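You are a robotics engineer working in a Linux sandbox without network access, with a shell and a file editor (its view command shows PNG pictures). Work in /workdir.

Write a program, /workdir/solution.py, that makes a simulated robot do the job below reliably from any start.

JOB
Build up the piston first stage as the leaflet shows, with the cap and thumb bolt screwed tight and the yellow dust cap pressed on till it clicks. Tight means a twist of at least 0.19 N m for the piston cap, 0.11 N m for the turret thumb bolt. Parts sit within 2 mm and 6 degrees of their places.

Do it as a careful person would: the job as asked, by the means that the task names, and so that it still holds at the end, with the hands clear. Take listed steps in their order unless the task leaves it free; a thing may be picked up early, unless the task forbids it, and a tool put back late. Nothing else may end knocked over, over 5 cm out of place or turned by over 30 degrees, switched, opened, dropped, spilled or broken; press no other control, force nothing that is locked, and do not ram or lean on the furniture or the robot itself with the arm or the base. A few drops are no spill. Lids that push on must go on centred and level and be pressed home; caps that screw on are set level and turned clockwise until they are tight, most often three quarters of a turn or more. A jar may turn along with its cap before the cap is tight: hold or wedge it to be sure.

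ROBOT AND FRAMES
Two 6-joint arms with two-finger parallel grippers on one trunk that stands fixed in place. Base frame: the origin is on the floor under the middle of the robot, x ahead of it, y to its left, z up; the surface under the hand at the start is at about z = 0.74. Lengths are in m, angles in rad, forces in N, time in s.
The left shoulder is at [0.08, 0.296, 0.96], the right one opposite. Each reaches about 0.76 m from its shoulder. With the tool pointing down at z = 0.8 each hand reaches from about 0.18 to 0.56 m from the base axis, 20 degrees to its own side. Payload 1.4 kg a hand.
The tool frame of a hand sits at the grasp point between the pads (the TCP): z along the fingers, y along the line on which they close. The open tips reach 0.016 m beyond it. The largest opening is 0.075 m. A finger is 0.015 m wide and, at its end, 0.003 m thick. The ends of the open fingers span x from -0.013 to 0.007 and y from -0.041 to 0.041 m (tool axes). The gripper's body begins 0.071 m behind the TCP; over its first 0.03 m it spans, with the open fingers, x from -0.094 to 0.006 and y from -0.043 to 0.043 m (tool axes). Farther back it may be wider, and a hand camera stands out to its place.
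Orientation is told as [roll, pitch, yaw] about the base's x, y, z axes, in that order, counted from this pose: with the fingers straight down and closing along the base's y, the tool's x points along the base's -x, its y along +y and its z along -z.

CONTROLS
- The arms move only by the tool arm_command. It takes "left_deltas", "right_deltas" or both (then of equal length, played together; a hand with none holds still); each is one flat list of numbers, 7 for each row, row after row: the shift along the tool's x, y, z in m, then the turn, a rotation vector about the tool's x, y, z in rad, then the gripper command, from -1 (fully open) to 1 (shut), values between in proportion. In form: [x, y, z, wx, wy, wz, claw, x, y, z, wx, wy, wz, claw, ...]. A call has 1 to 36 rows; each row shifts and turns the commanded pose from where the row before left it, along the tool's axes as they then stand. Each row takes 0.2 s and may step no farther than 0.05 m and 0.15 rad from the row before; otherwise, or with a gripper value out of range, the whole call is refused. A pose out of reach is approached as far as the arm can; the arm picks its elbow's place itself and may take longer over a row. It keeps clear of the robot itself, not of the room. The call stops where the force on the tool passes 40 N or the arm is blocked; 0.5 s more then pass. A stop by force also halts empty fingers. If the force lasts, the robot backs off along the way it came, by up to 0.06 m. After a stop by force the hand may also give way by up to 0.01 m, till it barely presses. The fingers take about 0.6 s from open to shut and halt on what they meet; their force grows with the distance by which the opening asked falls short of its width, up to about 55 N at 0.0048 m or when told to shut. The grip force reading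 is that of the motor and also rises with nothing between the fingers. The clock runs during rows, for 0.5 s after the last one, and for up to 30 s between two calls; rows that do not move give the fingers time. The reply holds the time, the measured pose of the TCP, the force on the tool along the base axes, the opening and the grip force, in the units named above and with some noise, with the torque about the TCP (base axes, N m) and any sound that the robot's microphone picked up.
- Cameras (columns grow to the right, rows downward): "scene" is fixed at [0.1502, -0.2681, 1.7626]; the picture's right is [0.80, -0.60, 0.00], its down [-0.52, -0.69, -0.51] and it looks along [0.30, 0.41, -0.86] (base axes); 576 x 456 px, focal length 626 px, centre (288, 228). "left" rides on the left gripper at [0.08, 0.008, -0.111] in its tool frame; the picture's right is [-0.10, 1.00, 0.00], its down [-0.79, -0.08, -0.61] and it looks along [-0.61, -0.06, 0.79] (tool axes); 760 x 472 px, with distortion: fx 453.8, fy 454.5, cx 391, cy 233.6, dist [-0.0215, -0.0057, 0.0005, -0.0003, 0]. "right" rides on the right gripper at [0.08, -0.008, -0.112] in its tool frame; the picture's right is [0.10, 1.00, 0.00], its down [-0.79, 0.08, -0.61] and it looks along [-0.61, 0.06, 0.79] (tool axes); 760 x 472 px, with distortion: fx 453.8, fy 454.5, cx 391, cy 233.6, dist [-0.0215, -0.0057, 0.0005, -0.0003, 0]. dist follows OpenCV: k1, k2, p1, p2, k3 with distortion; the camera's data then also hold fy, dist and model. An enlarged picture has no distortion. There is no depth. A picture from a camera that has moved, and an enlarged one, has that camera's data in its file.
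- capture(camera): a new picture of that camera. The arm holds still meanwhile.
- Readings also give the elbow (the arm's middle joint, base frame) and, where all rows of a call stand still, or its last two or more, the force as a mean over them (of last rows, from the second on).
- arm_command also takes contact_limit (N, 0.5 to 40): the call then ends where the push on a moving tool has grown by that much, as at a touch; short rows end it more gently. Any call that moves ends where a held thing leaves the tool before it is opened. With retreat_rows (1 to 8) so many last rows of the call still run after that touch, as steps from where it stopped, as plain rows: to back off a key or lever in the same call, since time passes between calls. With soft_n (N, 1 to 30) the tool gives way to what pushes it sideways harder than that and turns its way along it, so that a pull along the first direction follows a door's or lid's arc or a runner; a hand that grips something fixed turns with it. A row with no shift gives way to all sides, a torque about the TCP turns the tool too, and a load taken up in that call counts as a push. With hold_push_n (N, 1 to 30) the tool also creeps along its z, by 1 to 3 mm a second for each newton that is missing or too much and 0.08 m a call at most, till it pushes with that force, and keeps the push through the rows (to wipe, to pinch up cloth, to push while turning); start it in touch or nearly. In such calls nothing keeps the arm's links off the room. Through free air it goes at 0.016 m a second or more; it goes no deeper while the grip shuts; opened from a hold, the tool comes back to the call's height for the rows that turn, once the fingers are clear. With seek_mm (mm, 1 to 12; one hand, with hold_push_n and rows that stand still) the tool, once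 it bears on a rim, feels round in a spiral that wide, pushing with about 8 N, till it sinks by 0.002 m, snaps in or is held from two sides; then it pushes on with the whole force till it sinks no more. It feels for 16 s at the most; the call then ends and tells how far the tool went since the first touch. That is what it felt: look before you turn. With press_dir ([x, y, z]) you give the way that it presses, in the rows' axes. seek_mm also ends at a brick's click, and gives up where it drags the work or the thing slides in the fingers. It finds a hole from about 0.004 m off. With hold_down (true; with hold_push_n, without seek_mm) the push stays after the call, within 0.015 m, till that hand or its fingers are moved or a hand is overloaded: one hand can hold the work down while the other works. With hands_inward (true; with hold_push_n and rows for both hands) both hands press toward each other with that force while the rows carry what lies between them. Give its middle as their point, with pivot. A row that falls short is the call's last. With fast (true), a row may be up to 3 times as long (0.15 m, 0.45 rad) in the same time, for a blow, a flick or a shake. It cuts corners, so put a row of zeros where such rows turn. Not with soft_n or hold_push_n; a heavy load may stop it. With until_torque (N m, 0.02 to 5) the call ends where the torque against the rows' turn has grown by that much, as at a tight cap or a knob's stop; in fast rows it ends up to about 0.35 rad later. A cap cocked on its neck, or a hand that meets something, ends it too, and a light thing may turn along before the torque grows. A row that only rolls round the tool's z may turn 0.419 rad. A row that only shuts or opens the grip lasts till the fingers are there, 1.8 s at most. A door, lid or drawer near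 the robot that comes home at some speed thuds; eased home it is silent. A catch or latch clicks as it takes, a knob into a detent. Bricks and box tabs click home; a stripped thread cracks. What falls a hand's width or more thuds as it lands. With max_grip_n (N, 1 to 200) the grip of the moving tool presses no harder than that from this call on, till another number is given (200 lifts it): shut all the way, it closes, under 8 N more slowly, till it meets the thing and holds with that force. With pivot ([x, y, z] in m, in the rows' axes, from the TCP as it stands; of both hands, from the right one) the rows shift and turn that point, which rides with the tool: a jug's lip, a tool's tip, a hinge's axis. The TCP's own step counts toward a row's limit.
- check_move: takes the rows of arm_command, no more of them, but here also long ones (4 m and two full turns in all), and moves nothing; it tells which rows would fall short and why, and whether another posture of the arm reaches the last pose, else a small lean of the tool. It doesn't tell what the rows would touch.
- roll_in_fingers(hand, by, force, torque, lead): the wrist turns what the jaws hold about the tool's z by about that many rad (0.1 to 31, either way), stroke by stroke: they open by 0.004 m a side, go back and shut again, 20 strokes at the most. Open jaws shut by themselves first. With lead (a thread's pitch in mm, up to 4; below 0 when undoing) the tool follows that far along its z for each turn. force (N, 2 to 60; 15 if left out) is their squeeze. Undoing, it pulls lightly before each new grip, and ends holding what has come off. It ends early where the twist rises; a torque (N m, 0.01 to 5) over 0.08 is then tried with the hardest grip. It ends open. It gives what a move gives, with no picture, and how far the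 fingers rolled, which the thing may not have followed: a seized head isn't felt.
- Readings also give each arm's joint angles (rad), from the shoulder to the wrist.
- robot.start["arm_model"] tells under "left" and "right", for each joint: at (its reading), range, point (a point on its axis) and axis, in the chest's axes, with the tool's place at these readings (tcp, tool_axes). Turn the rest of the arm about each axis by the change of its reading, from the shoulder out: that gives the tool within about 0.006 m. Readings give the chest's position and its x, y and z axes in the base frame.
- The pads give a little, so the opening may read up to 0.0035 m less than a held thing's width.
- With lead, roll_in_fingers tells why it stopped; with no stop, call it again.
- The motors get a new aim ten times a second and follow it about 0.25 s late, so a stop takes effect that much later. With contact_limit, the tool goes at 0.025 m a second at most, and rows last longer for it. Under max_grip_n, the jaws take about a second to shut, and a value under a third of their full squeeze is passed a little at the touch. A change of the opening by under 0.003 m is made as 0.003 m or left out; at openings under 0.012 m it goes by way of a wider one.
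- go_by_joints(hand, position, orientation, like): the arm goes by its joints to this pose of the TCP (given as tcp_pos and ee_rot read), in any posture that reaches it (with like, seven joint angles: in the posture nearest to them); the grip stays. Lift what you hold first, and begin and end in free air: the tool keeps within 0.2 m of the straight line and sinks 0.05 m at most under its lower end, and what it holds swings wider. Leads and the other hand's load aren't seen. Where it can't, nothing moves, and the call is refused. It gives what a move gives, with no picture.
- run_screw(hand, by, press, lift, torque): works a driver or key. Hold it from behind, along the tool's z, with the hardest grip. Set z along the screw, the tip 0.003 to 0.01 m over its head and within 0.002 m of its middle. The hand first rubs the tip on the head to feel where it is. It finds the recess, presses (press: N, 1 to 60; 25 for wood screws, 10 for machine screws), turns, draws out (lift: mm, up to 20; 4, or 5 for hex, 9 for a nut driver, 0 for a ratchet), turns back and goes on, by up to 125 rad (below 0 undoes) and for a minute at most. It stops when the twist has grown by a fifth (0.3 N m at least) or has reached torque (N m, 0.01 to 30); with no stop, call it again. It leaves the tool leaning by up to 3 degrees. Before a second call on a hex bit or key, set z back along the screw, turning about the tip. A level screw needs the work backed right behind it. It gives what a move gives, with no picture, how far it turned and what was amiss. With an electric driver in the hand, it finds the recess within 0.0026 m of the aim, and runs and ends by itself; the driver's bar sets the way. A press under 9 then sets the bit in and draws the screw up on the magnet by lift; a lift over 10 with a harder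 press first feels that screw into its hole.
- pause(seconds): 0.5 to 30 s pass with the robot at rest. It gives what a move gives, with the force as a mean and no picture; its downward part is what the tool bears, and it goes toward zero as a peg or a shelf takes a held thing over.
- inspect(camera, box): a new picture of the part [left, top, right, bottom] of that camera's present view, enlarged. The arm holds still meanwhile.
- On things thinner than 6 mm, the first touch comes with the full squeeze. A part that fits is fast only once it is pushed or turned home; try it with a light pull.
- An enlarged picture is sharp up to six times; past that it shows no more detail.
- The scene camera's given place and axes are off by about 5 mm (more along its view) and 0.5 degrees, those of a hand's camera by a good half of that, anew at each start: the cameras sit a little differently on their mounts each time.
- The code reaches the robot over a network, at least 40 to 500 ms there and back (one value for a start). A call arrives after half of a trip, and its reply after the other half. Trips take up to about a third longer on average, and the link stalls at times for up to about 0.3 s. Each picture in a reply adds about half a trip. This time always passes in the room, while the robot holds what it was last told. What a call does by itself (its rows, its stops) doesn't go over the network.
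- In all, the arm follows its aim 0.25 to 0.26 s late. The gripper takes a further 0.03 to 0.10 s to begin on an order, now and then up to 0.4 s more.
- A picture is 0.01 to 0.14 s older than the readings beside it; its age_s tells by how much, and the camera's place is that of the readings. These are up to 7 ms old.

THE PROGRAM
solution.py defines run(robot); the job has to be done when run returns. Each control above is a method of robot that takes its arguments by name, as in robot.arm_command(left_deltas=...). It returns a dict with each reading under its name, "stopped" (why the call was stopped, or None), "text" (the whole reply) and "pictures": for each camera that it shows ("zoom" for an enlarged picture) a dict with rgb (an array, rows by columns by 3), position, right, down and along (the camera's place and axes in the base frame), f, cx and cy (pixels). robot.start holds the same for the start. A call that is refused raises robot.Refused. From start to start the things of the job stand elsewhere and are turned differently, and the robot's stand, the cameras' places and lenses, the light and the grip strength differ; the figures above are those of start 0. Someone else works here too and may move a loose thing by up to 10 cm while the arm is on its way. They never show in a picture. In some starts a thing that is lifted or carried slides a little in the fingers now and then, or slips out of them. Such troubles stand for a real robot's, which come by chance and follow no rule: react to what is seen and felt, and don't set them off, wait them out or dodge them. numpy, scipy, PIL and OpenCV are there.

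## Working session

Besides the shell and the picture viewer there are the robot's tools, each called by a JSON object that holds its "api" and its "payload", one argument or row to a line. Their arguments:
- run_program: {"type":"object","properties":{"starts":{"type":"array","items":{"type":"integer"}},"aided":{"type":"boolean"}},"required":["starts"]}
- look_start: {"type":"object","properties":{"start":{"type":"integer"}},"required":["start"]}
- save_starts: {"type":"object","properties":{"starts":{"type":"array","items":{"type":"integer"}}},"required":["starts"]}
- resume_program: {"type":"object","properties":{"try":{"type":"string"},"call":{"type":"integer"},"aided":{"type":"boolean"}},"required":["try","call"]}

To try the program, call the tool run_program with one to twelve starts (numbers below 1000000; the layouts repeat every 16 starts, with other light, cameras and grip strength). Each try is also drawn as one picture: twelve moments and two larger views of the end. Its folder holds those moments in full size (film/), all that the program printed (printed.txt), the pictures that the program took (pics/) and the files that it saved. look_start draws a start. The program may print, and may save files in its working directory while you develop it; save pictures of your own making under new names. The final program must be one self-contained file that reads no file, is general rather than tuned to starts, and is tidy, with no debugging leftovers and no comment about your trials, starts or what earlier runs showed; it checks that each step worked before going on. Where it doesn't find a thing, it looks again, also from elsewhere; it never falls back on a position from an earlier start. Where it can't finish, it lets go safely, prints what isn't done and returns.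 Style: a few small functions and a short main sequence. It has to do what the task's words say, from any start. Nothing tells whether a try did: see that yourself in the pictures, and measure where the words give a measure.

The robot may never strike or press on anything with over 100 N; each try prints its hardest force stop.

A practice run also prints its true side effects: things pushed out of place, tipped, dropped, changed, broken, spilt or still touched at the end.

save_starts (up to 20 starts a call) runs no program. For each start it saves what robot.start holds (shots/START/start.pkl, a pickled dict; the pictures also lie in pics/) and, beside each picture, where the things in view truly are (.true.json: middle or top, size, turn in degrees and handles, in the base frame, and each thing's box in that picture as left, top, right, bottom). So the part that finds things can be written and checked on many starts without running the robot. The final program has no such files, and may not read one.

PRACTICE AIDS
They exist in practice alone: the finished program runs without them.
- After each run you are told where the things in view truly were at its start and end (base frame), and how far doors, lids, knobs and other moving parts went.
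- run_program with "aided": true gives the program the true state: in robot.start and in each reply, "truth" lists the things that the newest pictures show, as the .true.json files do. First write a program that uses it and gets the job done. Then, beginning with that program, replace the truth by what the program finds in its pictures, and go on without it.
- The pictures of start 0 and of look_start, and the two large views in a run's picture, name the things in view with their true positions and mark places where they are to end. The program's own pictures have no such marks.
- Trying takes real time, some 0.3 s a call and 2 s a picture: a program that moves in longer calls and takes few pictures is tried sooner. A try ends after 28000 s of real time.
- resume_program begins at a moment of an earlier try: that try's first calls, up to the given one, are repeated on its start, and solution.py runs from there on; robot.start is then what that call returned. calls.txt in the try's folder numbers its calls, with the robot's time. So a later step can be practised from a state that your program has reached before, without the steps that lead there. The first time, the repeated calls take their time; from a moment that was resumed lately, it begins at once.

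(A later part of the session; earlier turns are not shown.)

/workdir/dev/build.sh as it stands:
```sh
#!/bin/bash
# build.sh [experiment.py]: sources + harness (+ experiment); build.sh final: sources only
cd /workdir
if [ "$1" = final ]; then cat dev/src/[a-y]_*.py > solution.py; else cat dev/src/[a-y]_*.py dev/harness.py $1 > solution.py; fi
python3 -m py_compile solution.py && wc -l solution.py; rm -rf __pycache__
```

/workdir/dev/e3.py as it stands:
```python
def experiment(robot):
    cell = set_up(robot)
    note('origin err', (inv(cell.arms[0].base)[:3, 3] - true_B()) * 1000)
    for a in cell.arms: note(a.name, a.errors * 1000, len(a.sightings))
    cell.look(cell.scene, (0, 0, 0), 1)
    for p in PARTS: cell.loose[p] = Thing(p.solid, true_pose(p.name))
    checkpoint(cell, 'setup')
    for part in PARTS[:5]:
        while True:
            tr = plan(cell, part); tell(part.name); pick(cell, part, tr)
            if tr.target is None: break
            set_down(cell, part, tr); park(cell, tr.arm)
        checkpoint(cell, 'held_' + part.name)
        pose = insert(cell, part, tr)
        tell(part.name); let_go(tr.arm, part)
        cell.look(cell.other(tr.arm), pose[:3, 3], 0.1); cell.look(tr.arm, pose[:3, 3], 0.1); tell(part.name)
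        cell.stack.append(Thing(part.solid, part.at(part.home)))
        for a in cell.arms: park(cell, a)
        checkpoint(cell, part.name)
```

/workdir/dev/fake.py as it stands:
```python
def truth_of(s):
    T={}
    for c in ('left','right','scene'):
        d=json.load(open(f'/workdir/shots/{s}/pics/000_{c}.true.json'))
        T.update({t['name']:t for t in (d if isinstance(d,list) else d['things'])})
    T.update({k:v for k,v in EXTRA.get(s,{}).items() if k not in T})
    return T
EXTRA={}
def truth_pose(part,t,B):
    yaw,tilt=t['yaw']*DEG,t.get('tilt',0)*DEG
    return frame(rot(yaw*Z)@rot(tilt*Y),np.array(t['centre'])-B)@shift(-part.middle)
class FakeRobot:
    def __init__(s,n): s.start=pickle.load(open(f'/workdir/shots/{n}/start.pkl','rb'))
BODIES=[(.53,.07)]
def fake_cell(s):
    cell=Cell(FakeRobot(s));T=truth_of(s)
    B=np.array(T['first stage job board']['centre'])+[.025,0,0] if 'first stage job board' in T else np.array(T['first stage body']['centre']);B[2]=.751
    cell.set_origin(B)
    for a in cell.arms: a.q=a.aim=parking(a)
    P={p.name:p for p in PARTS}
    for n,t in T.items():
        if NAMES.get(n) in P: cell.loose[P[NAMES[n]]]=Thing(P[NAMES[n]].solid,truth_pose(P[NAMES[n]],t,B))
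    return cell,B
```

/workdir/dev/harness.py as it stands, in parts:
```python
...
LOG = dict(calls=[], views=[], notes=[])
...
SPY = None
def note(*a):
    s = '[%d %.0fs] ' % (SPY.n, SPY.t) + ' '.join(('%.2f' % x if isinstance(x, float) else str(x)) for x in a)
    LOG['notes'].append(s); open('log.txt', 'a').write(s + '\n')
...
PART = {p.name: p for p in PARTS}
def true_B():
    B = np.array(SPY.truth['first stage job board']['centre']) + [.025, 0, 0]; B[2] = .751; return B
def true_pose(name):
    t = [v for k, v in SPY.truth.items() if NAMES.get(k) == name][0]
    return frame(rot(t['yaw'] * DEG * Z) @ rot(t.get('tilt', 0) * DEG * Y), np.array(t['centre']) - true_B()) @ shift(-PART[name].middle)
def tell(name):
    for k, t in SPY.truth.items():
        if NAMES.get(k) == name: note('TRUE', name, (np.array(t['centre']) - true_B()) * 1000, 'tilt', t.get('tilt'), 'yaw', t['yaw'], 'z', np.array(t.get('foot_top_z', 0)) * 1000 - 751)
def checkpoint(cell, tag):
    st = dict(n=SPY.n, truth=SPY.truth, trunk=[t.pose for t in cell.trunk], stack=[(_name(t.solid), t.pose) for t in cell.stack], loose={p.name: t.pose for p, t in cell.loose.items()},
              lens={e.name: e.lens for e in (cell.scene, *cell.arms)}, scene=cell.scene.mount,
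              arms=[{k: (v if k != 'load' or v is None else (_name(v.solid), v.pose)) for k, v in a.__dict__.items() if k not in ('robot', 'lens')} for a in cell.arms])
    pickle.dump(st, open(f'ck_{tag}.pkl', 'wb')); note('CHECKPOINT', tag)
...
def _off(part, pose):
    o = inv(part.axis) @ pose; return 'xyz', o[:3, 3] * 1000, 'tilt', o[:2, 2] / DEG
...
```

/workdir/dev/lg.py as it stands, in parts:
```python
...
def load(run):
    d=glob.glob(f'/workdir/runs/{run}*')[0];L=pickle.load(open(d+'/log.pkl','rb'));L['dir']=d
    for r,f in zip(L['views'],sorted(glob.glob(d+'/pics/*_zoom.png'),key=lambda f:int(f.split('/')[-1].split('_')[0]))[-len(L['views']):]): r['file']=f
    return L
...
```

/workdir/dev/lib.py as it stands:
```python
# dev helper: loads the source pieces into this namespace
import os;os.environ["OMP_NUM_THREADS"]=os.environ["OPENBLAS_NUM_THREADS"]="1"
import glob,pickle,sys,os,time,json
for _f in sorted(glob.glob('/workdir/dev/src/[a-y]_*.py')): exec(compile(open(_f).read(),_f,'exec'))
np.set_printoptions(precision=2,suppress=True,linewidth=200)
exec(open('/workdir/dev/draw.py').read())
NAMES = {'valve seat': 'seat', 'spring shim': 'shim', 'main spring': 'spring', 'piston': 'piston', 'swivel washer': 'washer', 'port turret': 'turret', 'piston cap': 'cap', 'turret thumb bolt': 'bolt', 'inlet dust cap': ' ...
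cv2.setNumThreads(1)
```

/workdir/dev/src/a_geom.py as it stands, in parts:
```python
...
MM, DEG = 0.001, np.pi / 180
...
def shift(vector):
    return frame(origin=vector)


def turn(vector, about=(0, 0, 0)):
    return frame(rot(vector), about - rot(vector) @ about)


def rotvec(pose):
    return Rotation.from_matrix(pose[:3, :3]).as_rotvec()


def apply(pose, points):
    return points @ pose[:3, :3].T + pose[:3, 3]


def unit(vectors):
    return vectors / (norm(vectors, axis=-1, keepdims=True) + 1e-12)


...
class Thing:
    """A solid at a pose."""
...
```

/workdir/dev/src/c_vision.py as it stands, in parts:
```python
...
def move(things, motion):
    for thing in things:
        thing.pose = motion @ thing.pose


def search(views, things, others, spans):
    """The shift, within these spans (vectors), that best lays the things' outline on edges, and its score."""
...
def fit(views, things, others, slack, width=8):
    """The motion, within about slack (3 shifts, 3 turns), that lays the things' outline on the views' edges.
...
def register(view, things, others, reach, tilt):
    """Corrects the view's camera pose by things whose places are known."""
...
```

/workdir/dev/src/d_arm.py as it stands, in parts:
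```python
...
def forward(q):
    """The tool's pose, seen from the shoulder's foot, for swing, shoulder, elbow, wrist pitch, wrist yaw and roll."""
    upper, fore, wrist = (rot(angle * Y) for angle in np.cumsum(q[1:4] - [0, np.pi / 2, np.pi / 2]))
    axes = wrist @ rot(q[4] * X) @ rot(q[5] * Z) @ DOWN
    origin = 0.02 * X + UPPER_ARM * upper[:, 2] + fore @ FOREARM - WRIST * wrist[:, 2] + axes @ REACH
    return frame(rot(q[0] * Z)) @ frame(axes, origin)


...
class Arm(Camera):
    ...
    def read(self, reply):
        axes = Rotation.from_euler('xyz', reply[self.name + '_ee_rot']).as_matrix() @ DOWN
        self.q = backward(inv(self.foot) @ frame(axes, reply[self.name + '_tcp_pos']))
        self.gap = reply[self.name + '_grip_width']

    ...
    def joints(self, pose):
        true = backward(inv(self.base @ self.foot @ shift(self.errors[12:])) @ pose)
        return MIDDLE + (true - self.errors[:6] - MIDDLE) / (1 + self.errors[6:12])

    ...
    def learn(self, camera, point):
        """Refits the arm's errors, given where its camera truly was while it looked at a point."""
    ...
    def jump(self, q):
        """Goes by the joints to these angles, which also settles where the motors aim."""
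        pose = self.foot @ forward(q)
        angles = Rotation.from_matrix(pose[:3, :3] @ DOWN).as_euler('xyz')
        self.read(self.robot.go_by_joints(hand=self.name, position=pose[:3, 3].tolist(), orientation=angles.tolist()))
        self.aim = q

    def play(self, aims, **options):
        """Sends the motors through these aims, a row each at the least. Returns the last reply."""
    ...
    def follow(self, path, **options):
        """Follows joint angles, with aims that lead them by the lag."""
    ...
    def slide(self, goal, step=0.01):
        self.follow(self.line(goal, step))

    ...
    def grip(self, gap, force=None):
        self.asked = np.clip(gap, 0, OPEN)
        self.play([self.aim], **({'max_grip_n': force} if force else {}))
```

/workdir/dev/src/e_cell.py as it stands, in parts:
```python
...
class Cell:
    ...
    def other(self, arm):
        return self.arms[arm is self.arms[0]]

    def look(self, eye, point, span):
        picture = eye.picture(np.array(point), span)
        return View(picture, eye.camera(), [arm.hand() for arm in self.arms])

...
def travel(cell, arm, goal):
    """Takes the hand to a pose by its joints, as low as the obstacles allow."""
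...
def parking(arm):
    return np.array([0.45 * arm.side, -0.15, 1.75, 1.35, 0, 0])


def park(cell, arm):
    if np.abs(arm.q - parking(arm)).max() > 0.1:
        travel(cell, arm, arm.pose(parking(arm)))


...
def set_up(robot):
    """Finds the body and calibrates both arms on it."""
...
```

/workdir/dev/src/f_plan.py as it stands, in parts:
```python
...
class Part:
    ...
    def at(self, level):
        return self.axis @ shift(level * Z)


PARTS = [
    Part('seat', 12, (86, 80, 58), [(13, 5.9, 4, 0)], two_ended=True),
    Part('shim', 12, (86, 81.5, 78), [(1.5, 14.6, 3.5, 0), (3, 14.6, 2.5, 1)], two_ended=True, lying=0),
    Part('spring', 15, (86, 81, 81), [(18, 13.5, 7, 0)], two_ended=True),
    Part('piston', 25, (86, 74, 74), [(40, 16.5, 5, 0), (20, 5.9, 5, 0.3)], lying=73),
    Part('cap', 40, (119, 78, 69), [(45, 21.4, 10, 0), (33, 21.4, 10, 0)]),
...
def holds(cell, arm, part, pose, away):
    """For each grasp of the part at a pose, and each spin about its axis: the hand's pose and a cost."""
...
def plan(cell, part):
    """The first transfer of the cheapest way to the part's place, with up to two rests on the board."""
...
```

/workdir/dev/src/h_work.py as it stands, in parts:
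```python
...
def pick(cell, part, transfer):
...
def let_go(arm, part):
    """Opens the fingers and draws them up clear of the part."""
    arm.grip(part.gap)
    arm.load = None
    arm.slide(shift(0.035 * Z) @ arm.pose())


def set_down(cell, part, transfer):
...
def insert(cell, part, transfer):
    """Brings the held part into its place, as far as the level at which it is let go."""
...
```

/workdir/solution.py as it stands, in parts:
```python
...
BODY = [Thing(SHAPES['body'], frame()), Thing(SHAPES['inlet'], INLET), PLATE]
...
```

View /workdir/start0/pics/000_scene.png

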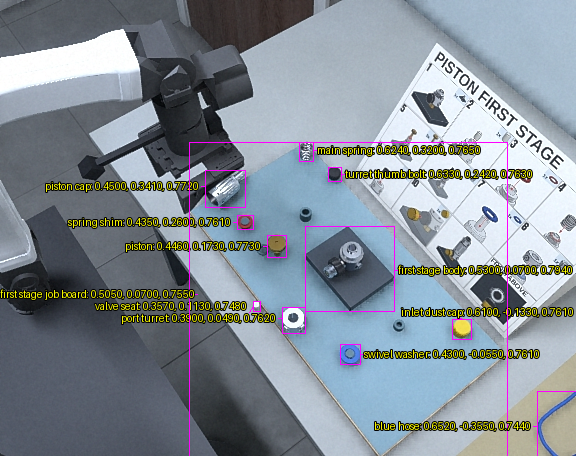

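```bash
cd /workdir && ls runs/012_start7 runs/014_start7 runs/014_start3 runs/013_start0 | head -80; cat dev/draw.py; tail -5 runs/014_start7/log.txt; tail -5 runs/014_start3/log.txt; tail -3 runs/013_start0/log.txt; ls start0 start0/pics
```

```text
runs/012_start7:
calls.txt
ck_held_cap.pkl
ck_held_piston.pkl
ck_held_seat.pkl
ck_held_shim.pkl
ck_held_spring.pkl
ck_piston.pkl
ck_seat.pkl
ck_setup.pkl
ck_shim.pkl
ck_spring.pkl
film
film.png
log.pkl
log.txt
pics
printed.txt
solution.py

runs/013_start0:
calls.txt
film
film.png
log.pkl
log.txt
pics
printed.txt
solution.py

runs/014_start3:
calls.txt
film
film.png
log.pkl
log.txt
pics
printed.txt
solution.py

runs/014_start7:
calls.txt
film
film.png
log.pkl
log.txt
pics
printed.txt
solution.py
def draw(view, groups, others=(), scale=1, gamma=0.75):
    im = cv2.resize((255*(view.rgb/255.)**gamma).astype(np.uint8), None, fx=scale, fy=scale, interpolation=cv2.INTER_CUBIC)
    allt=[t for g in groups for t in g]
    for g in groups:
        rows = view.outline(g, [t for t in allt if t not in g]+list(others))
        if len(rows)<2: continue
        uv, n = view.normals(rows[:,:3], rows[:,3:6]); _, ok = view.nearest_edges(uv, n, 1.2)
        for (u, v), o in zip((uv + .5) * scale - .5, ok):
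            cv2.circle(im, (int(u * 16), int(v * 16)), 14, (0, 255, 0) if o > .25 else (255, 0, 255), -1, cv2.LINE_AA, 4)
    return im
def upright(view, im): return np.ascontiguousarray(im[::-1, ::-1]) if view.pose[2,1]>0 else im
def crop(v,g,others=(),W=420,H=380,text=''):
    rows=v.outline(g,others)
    uv=v.pixels(rows[:,:3]) if len(rows)>2 else v.pixels(g[0].pose[:3,3]+np.eye(3)*.02)
    c=(uv.min(0)+uv.max(0))/2;k=min(W/(np.ptp(uv[:,0])+30),H/(np.ptp(uv[:,1])+30),3)
    im=upright(v,cv2.getRectSubPix(draw(v,[g],others,k),(W,H),tuple(map(float,c*k))))
    return label(im,text)
def label(im,text):
    for c,t in(((0,0,0),3),((255,255,0),1)): cv2.putText(im,text,(4,16),0,.5,c,t,cv2.LINE_AA)
    return im
def sheet(ims,cols,name='/workdir/m.png',size=None):
    ims=list(ims);size=size or ims[0].shape[1::-1]
    ims=[cv2.resize(i,size,interpolation=cv2.INTER_AREA) for i in ims]
    while len(ims)%cols: ims.append(ims[0]*0)
    cv2.imwrite(name,np.vstack([np.hstack(ims[i:i+cols]) for i in range(0,len(ims),cols)])[...,::-1])
def rectify(v,origin,u,w,ru,rw,k=8,gamma=.7):
    """picture on the plane origin + a*u + b*w, a in ru, b in rw (mm), with a 5 mm grid"""
    a=np.arange(ru[0],ru[1],1/k);b=np.arange(rw[1],rw[0],-1/k)
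    P=np.array(origin)+MM*(a[None,:,None]*np.array(u)+b[:,None,None]*np.array(w))
    im=cv2.remap((255*(v.rgb/255.)**gamma).astype(np.uint8),v.pixels(P).astype(np.float32),None,cv2.INTER_CUBIC)
    for x in range(ru[0]//5*5,ru[1],5):
        for y in range(rw[0]//5*5,rw[1],5):
            p=(int(round((x-ru[0])*k)),int(round((rw[1]-y)*k)));cv2.drawMarker(im,p,(255,0,0),0,7 if x%10==0 and y%10==0 else 3)
            if y==rw[0]//5*5+5 and x%10==0: cv2.putText(im,str(x),(p[0]-10,p[1]+18),0,.45,(255,0,0))
            if x==ru[0]//5*5+5 and y%10==0: cv2.putText(im,str(y),(p[0]-34,p[1]+4),0,.45,(255,0,0))
    return im
  File "solution.py", line 505, in play
    raise Trouble(f'the {self.name} arm was stopped: {reply["stopped"] or "out of reach"}')
<run_path>.Trouble: the left arm was stopped: out of reach

[2 2s] real 4.76 cpu 0.47
[73 154s] real 343.24 cpu 0.99
[44 86s] real 195.54 cpu 0.76
start0:
pics

start0/pics:
000_left.json
000_left.png
000_right.json
000_right.png
000_scene.json
000_scene.png
```

```bash
cd /workdir/dev && cat > k1.py <<'E'
from lg import *
def jac(q):
    P=forward(q);return np.array([np.r_[(forward(q+1e-5*e)-P)[:3,3],rotvec(forward(q+1e-5*e)@inv(P))]/1e-5 for e in np.eye(6)]).T
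L=load('012_start7');C={c['n']:c for c in L['calls']}
D={'left':[],'right':[]}
for r in L['views']:
    if r['q'] is None: continue
    n=r['n']
    while C[n]['name']=='inspect': n-=1
    rep=C[n]['reply'];e=r['eye']
    w=np.r_[rep[e+'_wrist_force'],rep[e+'_wrist_torque']]
    D[e].append(np.r_[r['aim']-r['q'],jac(r['q']).T@w])
for e,d in D.items():
    d=np.array(d);print(e,len(d))
    for j in range(6):
        A=np.c_[d[:,j],np.ones(len(d))];k,*_=np.linalg.lstsq(A,d[:,6+j],rcond=None)
        print(j,k,'res',np.std(A@k-d[:,6+j]).round(3),'spread',np.std(d[:,6+j]).round(3),np.std(d[:,j]).round(4))
print(C[200]['reply']['text']); print([k for k in C[200]['reply']])
print(set(l for c in L['calls'] for l in c['reply']['text'].split('\n') if 'sound' in l or 'heard' in l))
E
python3 k1.py
```

```text
left 77
0 [-5.36  0.07] res 0.249 spread 0.25 0.0045
1 [-17.73  -0.02] res 0.494 spread 0.552 0.0139
2 [-12.43   0.34] res 0.541 spread 0.56 0.0117
3 [-5.31  0.01] res 0.322 spread 0.337 0.0183
4 [-0.9   0.02] res 0.088 spread 0.088 0.0089
5 [-1.61 -0.01] res 0.035 spread 0.036 0.006
right 66
0 [-13.2   -0.03] res 0.168 spread 0.173 0.0033
1 [-6.34 -0.1 ] res 0.304 spread 0.31 0.0096
2 [-24.13   0.11] res 0.405 spread 0.454 0.0085
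3 [15.09  0.13] res 0.264 spread 0.281 0.0065
4 [-0.54  0.01] res 0.094 spread 0.095 0.008
5 [-0.94  0.  ] res 0.042 spread 0.043 0.0071
time_s: 328.4
left_tcp_pos: [0.4235, -0.0864, 0.8679]
left_ee_rot: [-0.012, -0.538, -0.751]
left_wrist_force: [-1.3, 1.5, -0.7]
left_wrist_torque: [0.02, -0.06, 0.05]
left_grip_width: 0.0269
left_finger_force: 14.4
left_joint angles: [0.819, 0.747, 0.0, 1.292, 0.565, 1.592, 0.058]
left_elbow: [0.1959, 0.1542, 1.1539]
right_tcp_pos: [0.2978, -0.191, 0.9616]
right_ee_rot: [0.018, -0.567, 0.742]
right_wrist_force: [0.1, 0.9, 1.0]
right_wrist_torque: [-0.01, -0.01, 0.0]
right_grip_width: 0.0462
right_finger_force: 0.0
right_joint angles: [0.342, -0.368, 0.0, 2.244, 0.742, 1.344, -0.344]
right_elbow: [-0.011, -0.3251, 1.2061]
left joints allow a turn about the tool's z of: [2.094, -1.92]
chest position: [-0.0, -0.0, 0.9599]
chest axes: [[1.0, 0.0, 0.0], [0.0, 1.0, 0.0], [0.0, 0.0, 1.0]]
['stopped', 'text', 'time_s', 'left_tcp_pos', 'left_ee_rot', 'left_wrist_force', 'left_wrist_torque', 'left_grip_width', 'left_finger_force', 'left_joint angles', 'left_elbow', 'right_tcp_pos', 'right_ee_rot', 'right_wrist_force', 'right_wrist_torque', 'right_grip_width', 'right_finger_force', 'right_joint angles', 'right_elbow', "left joints allow a turn about the tool's z of", 'chest position', 'chest axes', 'truth']
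set()
```

```bash
cd /workdir/dev && cat > src/g_find.py <<'E'
# ---------------------------------------------------------------- finding the loose parts

def refine(view, part, thing, others, reach):
    """Fits a loose part's pose to a view. Gives the share of its outline that is found."""
    move([thing], search([view], [thing], others, [reach * X, reach * Y])[0])
    steady = np.abs(np.arccos(np.clip(thing.pose[2, 2], -1, 1)) - part.tilts).min() < 5 * DEG
    slack = [0.004, 0.004, 0.002] + [0.005 if steady else 0.1] * 2 + [0.2]
    away, trials = unit((thing.pose - view.pose)[:3, 3] * [1, 1, 0]), []
    for offset in (0, -0.0035, 0.0035):
        trial = Thing(part.solid, shift(offset * away) @ thing.pose)
        for width in (8, 3):
            motion, score = fit([view], [trial], others, slack, width)
            move([trial], motion)
        trials.append((score, trial.pose))
    score, thing.pose = max(trials, key=lambda trial: trial[0])
    return score


E
cat > e5.py <<'E'
START = int(os.getcwd().split('start')[-1])
def sounds(r): return [l for l in r['text'].split('\n') if not l.startswith(('left', 'right', 'chest', 'time_s', 'truth'))]
def report(arm, tag):
    r = SPY.last; note(tag, 'F', np.array(r[arm.name + '_wrist_force']), 'T', np.array(r[arm.name + '_wrist_torque']), 'gap', arm.gap * 1000, 'ff', r[arm.name + '_finger_force'], 'lag', np.round((arm.aim - arm.q) * 1000).astype(int), r['stopped'], sounds(r))
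def longest_stroke(cell, part, pose):
    options = []
    for arm in cell.arms:
        poses, costs = holds(cell, arm, part, pose, 0.04 * Z)
        for count in range(3, 12):
            spins = (np.arange(24)[:, None] - np.arange(count)) % 24
            total = costs[spins].mean(1) + 6 / count
            first, grasp = np.unravel_index(total.argmin(), total.shape)
            options.append((total.min(), arm, poses[first, grasp], (count - 1) * 15 * DEG, grasp))
    return min(options, key=lambda option: option[0])
def seen(cell, arm, part, thing):
    view = cell.look(arm, apply(thing.pose, part.middle) - 0.01 * part.axis[:3, 2], 0.15)
    s0 = register(view, cell.stack, [thing], 0.008, 0.015)
    move([thing], search([view], [thing], cell.stack, [0.008 * part.axis[:3, 2], 0.002 * view.pose[:3, 0]])[0])
    m, sc = fit([view], [thing], cell.stack, np.abs(part.axis[:3, :3]) @ [0.0003, 0.0003, 0.004] * 1 if 0 else [*(np.abs(part.axis[:3, :3]) @ [0.0003, 0.0003, 0.004]), .01, .01, .01], 5); move([thing], m)
    note('seen', *_off(part, thing.pose), 'sc', s0, sc, 'hand err', (view.pose @ inv(arm.mount) - arm.pose())[:3, 3] * 1000); tell(part.name); tell('body')
    return view
def try_screw(cell, part, pose, force, torques):
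    thing = Thing(part.solid, part.at(pose[2, 3]))
    for a in cell.arms: park(cell, a)
    cost, arm, start, angle, grasp = longest_stroke(cell, part, part.at(part.home))
    note('stroke', arm.name, 'cost', cost, 'angle', angle / DEG, 'lean', -180 + 7.5 * (grasp % 48), 'grip', grasp // 48)
    arm.grip(part.gap); travel(cell, arm, shift(0.04 * Z) @ start)
    view = seen(cell, arm, part, thing); arm.learn(view.pose, pose[:3, 3])
    arm.slide(shift((thing.pose[2, 3] - part.home) * Z) @ start); still = 0; torques = list(torques)
    for k in range(22):
        here = shift((thing.pose[2, 3] - part.home) * Z) @ start
        path = arm.joints(np.array([shift(-min(a, .3) * .007 * Z) @ turn(-a * Z) @ here for a in np.arange(0, angle + .01, 7 * DEG)]))
        arm.follow([path[0]]); arm.grip(0, force); report(arm, 'gripped'); yaw0 = arm.pose(); stop = False
        try: arm.follow(path[1:], **({'until_torque': torques[0]} if torques[0] else {}))
        except Stopped: stop = True
        report(arm, 'turned %.0f (T %s)' % (rotvec(arm.pose() @ inv(yaw0))[2] / DEG, torques[0])); done = int(np.clip(-rotvec(arm.pose() @ inv(yaw0))[2] / DEG / 7, 1, len(path)))
        arm.grip(part.gap); report(arm, 'opened')
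        if stop:
            q = arm.q; arm.jump(arm.q); note('jump moved', np.round((arm.q - q) * 1000))
        arm.follow(arm.joints(np.array([turn(-a * Z) @ here for a in np.arange(done)[::-1] * 7 * DEG])))
        z = thing.pose[2, 3]; y = [t['yaw'] for n, t in SPY.truth.items() if NAMES.get(n) == part.name][0]
        seen(cell, arm, part, thing)
        y2 = [t['yaw'] for n, t in SPY.truth.items() if NAMES.get(n) == part.name][0]
        if stop or (k and abs((y2 - y + 180) % 360 - 180) < 25):
            checkpoint(cell, '%s_%d' % (part.name, k)); torques.pop(0)
            if not torques: break
    arm.slide(shift(0.04 * Z) @ arm.pose())
    return thing.pose
def try_push(cell, part, arm, pose):
    thing = Thing(part.solid, pose); goal, lag = arm.pose(), arm.aim - arm.q
    for d in range(2, 50, 3):
        try: arm.play([arm.joints(shift(d * MM * X) @ goal) + lag])
        except Stopped: report(arm, 'stopped'); break
        report(arm, 'push %d went %s turn %s' % (d, (arm.pose() - goal)[:3, 3] * 1000, rotvec(arm.pose() @ inv(goal)) / DEG)); r = SPY.last
        seen(cell, cell.other(arm), part, thing)
        if any('click' in s for s in sounds(r)): break
    arm.play([arm.q + lag]); return thing.pose
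def stiffness(cell):
    arm = cell.arms[0]; part = PART['cap']; st = cell.stack; cell.stack = st[1:]; pose = shift(0.02 * Z)
    poses, costs = holds(cell, arm, part, pose, 0.04 * Z); goal = poses[np.unravel_index(costs.argmin(), costs.shape)]; cell.stack = st
    arm.grip(0.07); travel(cell, arm, shift(0.05 * Z) @ goal); arm.slide(goal); arm.grip(0, 50); a0 = arm.aim; report(arm, 'body'); K = LOG['K'] = []
    for j in range(6):
        for s in (1, 2, 0, -1, -2, 0):
            try: r = arm.play([a0 + s * np.eye(6)[j] * [.02, .02, .02, .05, .05, .04][j]] * 3)
            except Stopped: r = SPY.last
            K.append((j, s, arm.aim, arm.q, r['left_wrist_force'], r['left_wrist_torque'], r['stopped']))
        cell.look(arm, (0, 0, .05), .3); tell('body')
    arm.grip(0.07); arm.slide(shift(0.05 * Z) @ arm.pose()); arm.jump(arm.q); park(cell, arm)
def experiment(robot):
    cell = set_up(robot)
    note('origin err', (inv(cell.arms[0].base)[:3, 3] - true_B()) * 1000)
    cell.look(cell.scene, (0, 0, 0), 1)
    for p in PARTS: cell.loose[p] = Thing(p.solid, true_pose(p.name))
    checkpoint(cell, 'setup')
    todo = {1: ['stiff', 'dust'], 6: ['dust', 'cap'], 3: ['seat', 'shim', 'spring', 'piston', 'cap'], 2: ['piston', 'spring']}.get(START, ['cap', 'washer', 'turret', 'bolt'])
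    for name in todo:
        if name == 'stiff': stiffness(cell); continue
        part = PART[name]
        for _ in range(4):
            tr = plan(cell, part); tell(part.name); pick(cell, part, tr)
            if tr.target is None: break
            set_down(cell, part, tr); park(cell, tr.arm); cell.look(cell.scene, (0, 0, 0), 1); tell(name); note('believed', apply(cell.loose[part].pose, part.middle) * 1000, cell.loose[part].pose[:3, 2])
        checkpoint(cell, 'held_' + part.name)
        pose = insert(cell, part, tr)
        tell(part.name); checkpoint(cell, 'in_' + part.name)
        if name == 'dust': pose = try_push(cell, part, tr.arm, pose)
        let_go(tr.arm, part)
        thing = Thing(part.solid, pose); seen(cell, cell.other(tr.arm), part, thing); seen(cell, tr.arm, part, thing); pose = thing.pose
        checkpoint(cell, 'free_' + part.name)
        if name in ('cap', 'bolt'):
            force, torques = {5: (30, [.08, .12, .2, .3, .3]), 7: (9, [0, 0, 0]), 6: (55, [.3, .5, .8, 1.2, 2, 0])}.get(START, (20, [.2, .25, .25]))
            if name == 'bolt' and START != 7: torques = [.6 * t for t in torques]
            pose = try_screw(cell, part, pose, force, torques)
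        cell.stack.append(Thing(part.solid, part.at((inv(part.axis) @ pose)[2, 3] if name in ('cap', 'washer', 'turret', 'bolt') else part.home)))
        if name == 'cap':
            for p in PARTS[5:8]:
                d = pose[2, 3] - part.home; p.entry += d; p.free += d; p.home += d
        for a in cell.arms: park(cell, a); a.jump(parking(a))
        checkpoint(cell, part.name)
E
sed -i "s/m, sc = fit(\[view\], \[thing\], cell.stack, np.abs(part.axis\[:3, :3\]) @ \[0.0003, 0.0003, 0.004\] \* 1 if 0 else /m, sc = fit([view], [thing], cell.stack, /" e5.py
cat > t5.py <<'E'
from lib import *
exec(open('fake.py').read())
src=open('e5.py').read();exec(src[src.index('def longest_stroke'):src.index('def seen')])
P={p.name:p for p in PARTS}
for s in (0,1,2,3,4,5,6,7,8,10,11):
    cell,B=fake_cell(s);out=[]
    for n in ('cap','bolt'):
        cell.loose.pop(P[n],None)
        cell.stack=list(BODY)+[Thing(p.solid,p.at(p.home)) for p in PARTS[4:7] if n=='bolt']
        c,a,st,ang,g=longest_stroke(cell,P[n],P[n].at(P[n].home));out+=[n,a.name,round(c,2),round(ang/DEG),-180+7.5*(g%48),g//48]
    print(s,B[:2],*out)
E
python3 t5.py; ./build.sh dev/e5.py
```

```text
0 [0.53 0.07] cap left 0.82 120 37.5 1 bolt left 1.28 120 52.5 0
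1 [ 0.38 -0.08] cap right 0.56 150 7.5 1 bolt right 0.94 150 15.0 0
2 [ 0.43 -0.03] cap right 0.59 150 15.0 1 bolt right 1.07 135 22.5 0
3 [0.53 0.02] cap left 0.89 120 45.0 1 bolt left 1.32 120 60.0 0
4 [ 0.43 -0.03] cap right 0.59 150 15.0 1 bolt right 1.07 135 22.5 0
5 [0.43 0.07] cap left 0.58 150 15.0 1 bolt left 1.01 150 22.5 0
6 [ 0.48 -0.03] cap right 0.72 135 30.0 1 bolt right 1.2 120 37.5 0
7 [ 0.43 -0.08] cap right 0.58 150 15.0 1 bolt right 1.01 150 22.5 0
8 [ 0.43 -0.08] cap right 0.58 150 15.0 1 bolt right 1.01 150 22.5 0
10 [ 0.38 -0.08] cap right 0.56 150 7.5 1 bolt right 0.94 150 15.0 0
11 [ 0.53 -0.03] cap right 0.87 120 45.0 1 bolt right 1.31 120 60.0 0
1144 solution.py
```

{"api": "run_program", "payload": {
  "starts": [0,1,2,3,5,6,7],
  "aided": true
}}

```text
start 0: the program ran to its end; ended at 77 s after 47 calls; force stops 0; side effects: fs cap is still touched; picture: runs/015_start0/film.png
truly, at the start (base frame, m): valve seat middle [0.357, 0.113, 0.748], turned 148.0 degrees; spring shim middle [0.435, 0.26, 0.761], turned -90.0 degrees; main spring middle [0.624, 0.32, 0.765], turned 59.0 degrees; piston middle [0.446, 0.173, 0.773], turned 70.0 degrees; swivel washer middle [0.43, -0.055, 0.761], turned -90.0 degrees; port turret middle [0.39, 0.049, 0.762], turned -77.0 degrees; piston cap middle [0.45, 0.341, 0.772], turned 9.0 degrees; turret thumb bolt middle [0.633, 0.242, 0.763], turned -47.0 degrees; inlet dust cap middle [0.61, -0.133, 0.761], turned 71.0 degrees; first stage body middle [0.53, 0.07, 0.794], turned -90.0 degrees; first stage job board middle [0.505, 0.07, 0.755], turned -90.0 degrees; red hose middle [0.652, -0.473, 0.744]; blue hose middle [0.652, -0.355, 0.744]
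truly, at the end (base frame, m): valve seat middle [0.357, 0.113, 0.748], turned 148.0 degrees; spring shim middle [0.435, 0.26, 0.761], turned -90.0 degrees; main spring middle [0.624, 0.32, 0.765], turned 59.0 degrees; piston middle [0.446, 0.173, 0.773], turned 70.0 degrees; swivel washer middle [0.43, -0.055, 0.761], turned -90.0 degrees; port turret middle [0.39, 0.049, 0.762], turned -77.0 degrees; piston cap middle [0.533, 0.069, 0.915], turned -180.0 degrees; turret thumb bolt middle [0.633, 0.242, 0.763], turned -47.0 degrees; inlet dust cap middle [0.61, -0.133, 0.761], turned 70.0 degrees; first stage body middle [0.53, 0.07, 0.794], turned -90.0 degrees; first stage job board middle [0.505, 0.07, 0.755], turned -90.0 degrees; first stage leaflet middle [0.766, 0.019, 0.873], turned -92.0 degrees
EXC n.py", line 904, in watch
    raise Trouble(f'the {eye.name} camera does not see the body')
<run_path>.Trouble: the left camera does not see the body

start 1: the program ran to its end; ended at 235 s after 170 calls; force stops 0; side effects: fs cap on the floor; picture: runs/015_start1/film.png
truly, at the start (base frame, m): valve seat middle [0.373, 0.092, 0.759], turned -152.0 degrees; spring shim middle [0.285, 0.11, 0.761], turned -90.0 degrees; main spring middle [0.305, 0.046, 0.765], turned -167.0 degrees; piston middle [0.223, -0.199, 0.773], turned -169.0 degrees; swivel washer middle [0.28, -0.205, 0.761], turned -90.0 degrees; port turret middle [0.471, -0.305, 0.762], turned 177.0 degrees; piston cap middle [0.217, 0.06, 0.772], turned 123.0 degrees; turret thumb bolt middle [0.45, -0.353, 0.763], turned 100.0 degrees; inlet dust cap middle [0.255, -0.095, 0.761], turned -47.0 degrees; first stage body middle [0.38, -0.08, 0.794], turned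 -90.0 degrees; first stage job board middle [0.355, -0.08, 0.755], turned -90.0 degrees; first stage leaflet middle [0.632, -0.097, 0.873], turned -94.0 degrees; blue hose middle [0.502, -0.505, 0.744]; blue hose plug middle [0.607, -0.473, 0.747], turned -90.0 degrees
truly, at the end (base frame, m): valve seat middle [0.373, 0.092, 0.759], turned -152.0 degrees; spring shim middle [0.285, 0.11, 0.761], turned -90.0 degrees; main spring middle [0.305, 0.046, 0.765], turned -167.0 degrees; piston middle [0.223, -0.199, 0.773], turned -169.0 degrees; swivel washer middle [0.28, -0.205, 0.761], turned -90.0 degrees; port turret middle [0.471, -0.305, 0.762], turned 177.0 degrees; piston cap middle [0.505, 0.006, 0.021], turned 11.0 degrees; turret thumb bolt middle [0.45, -0.353, 0.763], turned 100.0 degrees; inlet dust cap middle [0.327, -0.08, 0.801], turned 102.0 degrees; blue hose middle [0.502, -0.505, 0.744]; red hose middle [0.502, -0.623, 0.744]; first stage body middle [0.38, -0.08, 0.794], turned -90.0 degrees; first stage job board middle [0.355, -0.08, 0.755], turned -90.0 degrees

start 2: the program ran to its end; ended at 89 s after 51 calls; force stops 0; side effects: none; picture: runs/015_start2/film.png
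truly, at the start (base frame, m): valve seat middle [0.539, 0.128, 0.759], turned 127.0 degrees; spring shim middle [0.335, 0.16, 0.761], turned -90.0 degrees; main spring middle [0.31, -0.056, 0.765], turned -171.0 degrees; piston middle [0.356, 0.339, 0.762], turned 124.0 degrees; swivel washer middle [0.33, -0.155, 0.761], turned -90.0 degrees; port turret middle [0.368, -0.274, 0.762], turned 174.0 degrees; piston cap middle [0.4, 0.198, 0.772], turned 25.0 degrees; turret thumb bolt middle [0.426, -0.211, 0.763], turned -106.0 degrees; inlet dust cap middle [0.482, -0.15, 0.761], turned -59.0 degrees; first stage body middle [0.43, -0.03, 0.794], turned -90.0 degrees; first stage job board middle [0.405, -0.03, 0.755], turned -90.0 degrees; first stage leaflet middle [0.673, 0.021, 0.873], turned -89.0 degrees
truly, at the end (base frame, m): valve seat middle [0.539, 0.128, 0.759], turned 127.0 degrees; spring shim middle [0.335, 0.16, 0.761], turned -90.0 degrees; main spring middle [0.31, -0.056, 0.765], turned -171.0 degrees; piston middle [0.31, -0.217, 0.763], turned 78.0 degrees; swivel washer middle [0.33, -0.155, 0.761], turned -90.0 degrees; port turret middle [0.368, -0.274, 0.762], turned 174.0 degrees; piston cap middle [0.395, 0.209, 0.772], turned 117.0 degrees; turret thumb bolt middle [0.426, -0.211, 0.763], turned -106.0 degrees; inlet dust cap middle [0.482, -0.15, 0.761], turned -59.0 degrees; first stage job board middle [0.405, -0.03, 0.755], turned -90.0 degrees; first stage body middle [0.43, -0.03, 0.794], turned -90.0 degrees; first stage leaflet middle [0.673, 0.021, 0.873], turned -89.0 degrees
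EXC File "solution.py", line 855, in recheck
    raise Trouble(f'the {part.name} is not where it was')
<run_path>.Trouble: the piston is not where it was

start 3: the program ran to its end; ended at 184 s after 116 calls; force stops 0; side effects: none; picture: runs/015_start3/film.png
truly, at the start (base frame, m): valve seat middle [0.642, 0.141, 0.759], turned -149.0 degrees; spring shim middle [0.435, 0.21, 0.761], turned -90.0 degrees; main spring middle [0.336, 0.091, 0.753], turned -84.0 degrees; piston middle [0.417, 0.089, 0.773], turned -7.0 degrees; swivel washer middle [0.43, -0.105, 0.761], turned -90.0 degrees; port turret middle [0.417, -0.24, 0.762], turned -36.0 degrees; piston cap middle [0.622, 0.048, 0.772], turned 178.0 degrees; turret thumb bolt middle [0.505, 0.208, 0.763], turned 110.0 degrees; inlet dust cap middle [0.418, -0.059, 0.761], turned -82.0 degrees; first stage body middle [0.53, 0.02, 0.794], turned -90.0 degrees; first stage job board middle [0.505, 0.02, 0.755], turned -90.0 degrees
truly, at the end (base frame, m): valve seat middle [0.53, 0.02, 0.817], turned -165.0 degrees; spring shim middle [0.53, 0.019, 0.83], turned -60.0 degrees; main spring middle [0.336, 0.091, 0.753], turned -84.0 degrees; piston middle [0.417, 0.089, 0.773], turned -7.0 degrees; swivel washer middle [0.43, -0.105, 0.761], turned -90.0 degrees; port turret middle [0.417, -0.24, 0.762], turned -36.0 degrees; piston cap middle [0.622, 0.043, 0.772], turned -99.0 degrees; turret thumb bolt middle [0.505, 0.208, 0.763], turned 110.0 degrees; inlet dust cap middle [0.418, -0.059, 0.761], turned -82.0 degrees; first stage job board middle [0.505, 0.02, 0.755], turned -90.0 degrees; first stage body middle [0.53, 0.02, 0.794], turned -90.0 degrees;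 first stage leaflet middle [0.787, -0.018, 0.873], turned -90.0 degrees
EXC File "solution.py", line 855, in recheck
    raise Trouble(f'the {part.name} is not where it was')
<run_path>.Trouble: the spring is not where it was

start 5: the program ran to its end; ended at 45 s after 30 calls; force stops 0; side effects: none; picture: runs/015_start5/film.png
truly, at the start (base frame, m): valve seat middle [0.406, 0.307, 0.759], turned -8.0 degrees; spring shim middle [0.335, 0.26, 0.761], turned -90.0 degrees; main spring middle [0.344, 0.159, 0.765], turned 100.0 degrees; piston middle [0.268, 0.326, 0.773], turned 89.0 degrees; swivel washer middle [0.33, -0.055, 0.761], turned -90.0 degrees; port turret middle [0.305, 0.026, 0.762], turned 32.0 degrees; piston cap middle [0.265, 0.165, 0.772], turned 79.0 degrees; turret thumb bolt middle [0.294, -0.194, 0.763], turned 54.0 degrees; inlet dust cap middle [0.485, -0.118, 0.761], turned -43.0 degrees; first stage body middle [0.43, 0.07, 0.794], turned -90.0 degrees; first stage job board middle [0.405, 0.07, 0.755], turned -90.0 degrees; first stage leaflet middle [0.688, 0.145, 0.873], turned -91.0 degrees
truly, at the end (base frame, m): valve seat middle [0.406, 0.307, 0.759], turned -8.0 degrees; spring shim middle [0.335, 0.26, 0.761], turned -90.0 degrees; main spring middle [0.344, 0.159, 0.765], turned 100.0 degrees; piston middle [0.268, 0.326, 0.773], turned 89.0 degrees; swivel washer middle [0.33, -0.055, 0.761], turned -90.0 degrees; port turret middle [0.305, 0.026, 0.762], turned 32.0 degrees; piston cap middle [0.265, 0.165, 0.772], turned 79.0 degrees; turret thumb bolt middle [0.294, -0.194, 0.763], turned 54.0 degrees; inlet dust cap middle [0.485, -0.118, 0.761], turned -43.0 degrees; first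 stage job board middle [0.405, 0.07, 0.755], turned -90.0 degrees; first stage body middle [0.43, 0.07, 0.794], turned -90.0 degrees; blue hose middle [0.552, -0.355, 0.744]; red hose middle [0.552, -0.473, 0.744]; first stage leaflet middle [0.688, 0.145, 0.873], turned -91.0 degrees; green hose middle [0.552, -0.591, 0.744]
EXC 
  File "solution.py", line 855, in recheck
    raise Trouble(f'the {part.name} is not where it was')
<run_path>.Trouble: the cap is not where it was

start 6: the program ran to its end; ended at 87 s after 42 calls; force stops 0; side effects: fs dust is still touched; picture: runs/015_start6/film.png
truly, at the start (base frame, m): valve seat middle [0.588, 0.026, 0.759], turned -100.0 degrees; spring shim middle [0.385, 0.16, 0.761], turned -90.0 degrees; main spring middle [0.285, 0.194, 0.753], turned -89.0 degrees; piston middle [0.417, 0.217, 0.773], turned -104.0 degrees; swivel washer middle [0.38, -0.155, 0.761], turned -90.0 degrees; port turret middle [0.563, -0.154, 0.762], turned -86.0 degrees; piston cap middle [0.579, 0.167, 0.772], turned -2.0 degrees; turret thumb bolt middle [0.327, -0.258, 0.763], turned 104.0 degrees; inlet dust cap middle [0.351, -0.056, 0.761], turned 34.0 degrees; first stage body middle [0.48, -0.03, 0.794], turned -90.0 degrees; first stage job board middle [0.455, -0.03, 0.755], turned -90.0 degrees
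truly, at the end (base frame, m): valve seat middle [0.588, 0.026, 0.759], turned -100.0 degrees; spring shim middle [0.385, 0.16, 0.761], turned -90.0 degrees; main spring middle [0.285, 0.194, 0.753], turned -89.0 degrees; piston middle [0.417, 0.217, 0.773], turned -104.0 degrees; swivel washer middle [0.38, -0.155, 0.761], turned -90.0 degrees; port turret middle [0.563, -0.154, 0.762], turned -86.0 degrees; piston cap middle [0.579, 0.155, 0.772], turned -91.0 degrees; turret thumb bolt middle [0.327, -0.258, 0.763], turned 104.0 degrees; inlet dust cap middle [0.397, -0.032, 0.799], turned -90.0 degrees; first stage job board middle [0.455, -0.03, 0.755], turned -90.0 degrees; first stage body middle [0.48, -0.03, 0.794], turned -90.0 degrees; first stage leaflet middle [0.71, -0.03, 0.873], turned -90.0 degrees
EXC   raise Stopped(f'the {self.name} arm was stopped: {reply["stopped"] or "out of reach"}')
<run_path>.Stopped: the right arm was stopped: out of reach

start 7: the program ran to its end; ended at 50 s after 30 calls; force stops 0; side effects: none; picture: runs/015_start7/film.png
truly, at the start (base frame, m): valve seat middle [0.487, 0.225, 0.748], turned 144.0 degrees; spring shim middle [0.335, 0.11, 0.761], turned -90.0 degrees; main spring middle [0.524, 0.07, 0.765], turned 10.0 degrees; piston middle [0.53, 0.183, 0.773], turned -156.0 degrees; swivel washer middle [0.33, -0.205, 0.761], turned -90.0 degrees; port turret middle [0.343, -0.117, 0.762], turned 24.0 degrees; piston cap middle [0.329, -0.002, 0.772], turned 28.0 degrees; turret thumb bolt middle [0.379, -0.303, 0.763], turned -116.0 degrees; inlet dust cap middle [0.527, -0.004, 0.761], turned -144.0 degrees; first stage body middle [0.43, -0.08, 0.794], turned -90.0 degrees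; first stage job board middle [0.405, -0.08, 0.755], turned -90.0 degrees; first stage leaflet middle [0.695, -0.035, 0.873], turned -95.0 degrees
truly, at the end (base frame, m): valve seat middle [0.487, 0.225, 0.748], turned 144.0 degrees; spring shim middle [0.335, 0.11, 0.761], turned -90.0 degrees; main spring middle [0.524, 0.07, 0.765], turned 10.0 degrees; piston middle [0.53, 0.183, 0.773], turned -156.0 degrees; swivel washer middle [0.33, -0.205, 0.761], turned -90.0 degrees; port turret middle [0.343, -0.117, 0.762], turned 24.0 degrees; piston cap middle [0.319, -0.031, 0.772], turned 116.0 degrees; turret thumb bolt middle [0.379, -0.303, 0.763], turned -116.0 degrees; inlet dust cap middle [0.527, -0.004, 0.761], turned -144.0 degrees; first stage job board middle [0.405, -0.08, 0.755], turned -90.0 degrees; first stage body middle [0.43, -0.08, 0.794], turned -90.0 degrees; first stage leaflet middle [0.695, -0.035, 0.873], turned -95.0 degrees; blue hose middle [0.553, -0.505, 0.744]
EXC 
  File "solution.py", line 855, in recheck
    raise Trouble(f'the {part.name} is not where it was')
<run_path>.Trouble: the cap is not where it was
```

```bash
cd /workdir/runs && for s in 0 5 7 6; do echo == $s; grep -v '^ \|^Trace' 015_start$s/log.txt | cut -c1-200; done
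```

```text
== 0
[26 41s] origin err [5. 2. 0.]
[27 41s] CHECKPOINT setup
[27 41s] plan cap left lean 82.50 grip 1 cost 0.66 None
[27 41s] TRUE cap [-80. 271.  21.] tilt 90 yaw 9.00 z [ 0. 43.]
[30 46s] recheck cap [-80.72 267.35  20.64] [ 0.98  0.18 -0.  ] [0.45]
[31 48s]   settle 1 [-0.45  0.   -0.74] sag [ 1  1 -3  3 -2 -2]
[32 48s] recheck cap [-81.13 267.31  20.54] [ 0.98  0.17 -0.01] [0.45]
[33 50s]   creep [  0.54  -3.41 -12.89] went [ -0.69  -3.03 -12.44]
[35 54s] pick gap 41.10 of 42.80
[35 54s] CHECKPOINT held_cap
[39 62s] watch xyz [-13.37   5.84 112.4 ] tilt [ 1.05 -1.1 ] load [33.1  -0.8  10.67] sc [0.44 0.42 0.55]
[46 77s]   settle 7 [ 0.62 -0.21  1.86] sag [  1 -15 -17 -51   3   2]
[47 77s] Traceback (most recent call last):
<run_path>.Trouble: the left camera does not see the body

[47 77s] real 234.73 cpu 5.15
== 5
[26 40s] origin err [-7.  2.  0.]
[27 40s] CHECKPOINT setup
[27 40s] plan cap left lean 67.50 grip 1 cost 0.51 None
[27 40s] TRUE cap [-165.   95.   21.] tilt 91 yaw 79.00 z [-6. 47.]
[30 45s] Traceback (most recent call last):
<run_path>.Trouble: the cap is not where it was

[30 45s] real 116.07 cpu 3.98
== 7
[26 44s] origin err [  9. -16.   0.]
[27 44s] CHECKPOINT setup
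[27 44s] plan cap left lean 67.50 grip 1 cost 0.49 None
[27 44s] TRUE cap [-101.   78.   21.] tilt 90 yaw 28.00 z [ 0. 43.]
[30 49s] Traceback (most recent call last):
<run_path>.Trouble: the cap is not where it was

[30 49s] real 126.65 cpu 4.00
== 6
[26 51s] origin err [ -9. -10.   0.]
[27 51s] CHECKPOINT setup
[27 51s] plan dust right lean -37.50 grip 0 cost 0.50 None
[27 51s] TRUE dust [-129.  -26.   10.] tilt 0 yaw 34.00 z [ 0. 20.]
[30 59s] recheck dust [-130.26  -26.06   11.22] [ 0. -0.  1.] [0.27]
[32 64s]   settle 2 [-0.78 -1.18 -0.1 ] sag [ -1   2 -12   2   3   3]
[33 64s] recheck dust [-130.1   -27.16   11.1 ] [ 0. -0.  1.] [0.4]
[34 67s]   creep [ -0.    -0.   -14.01] went [ -0.2   -1.34 -14.96]
[36 71s] pick gap 27.70 of 28.40
[36 71s] CHECKPOINT held_dust
[41 84s] watch xyz [-3.87 -2.5  74.74] tilt [-1.15 -1.19] load [-6.51  0.45 18.01] sc [0.44 0.44 0.54]
[42 87s] Traceback (most recent call last):
<run_path>.Stopped: the right arm was stopped: out of reach

[42 87s] real 240.32 cpu 4.98
```

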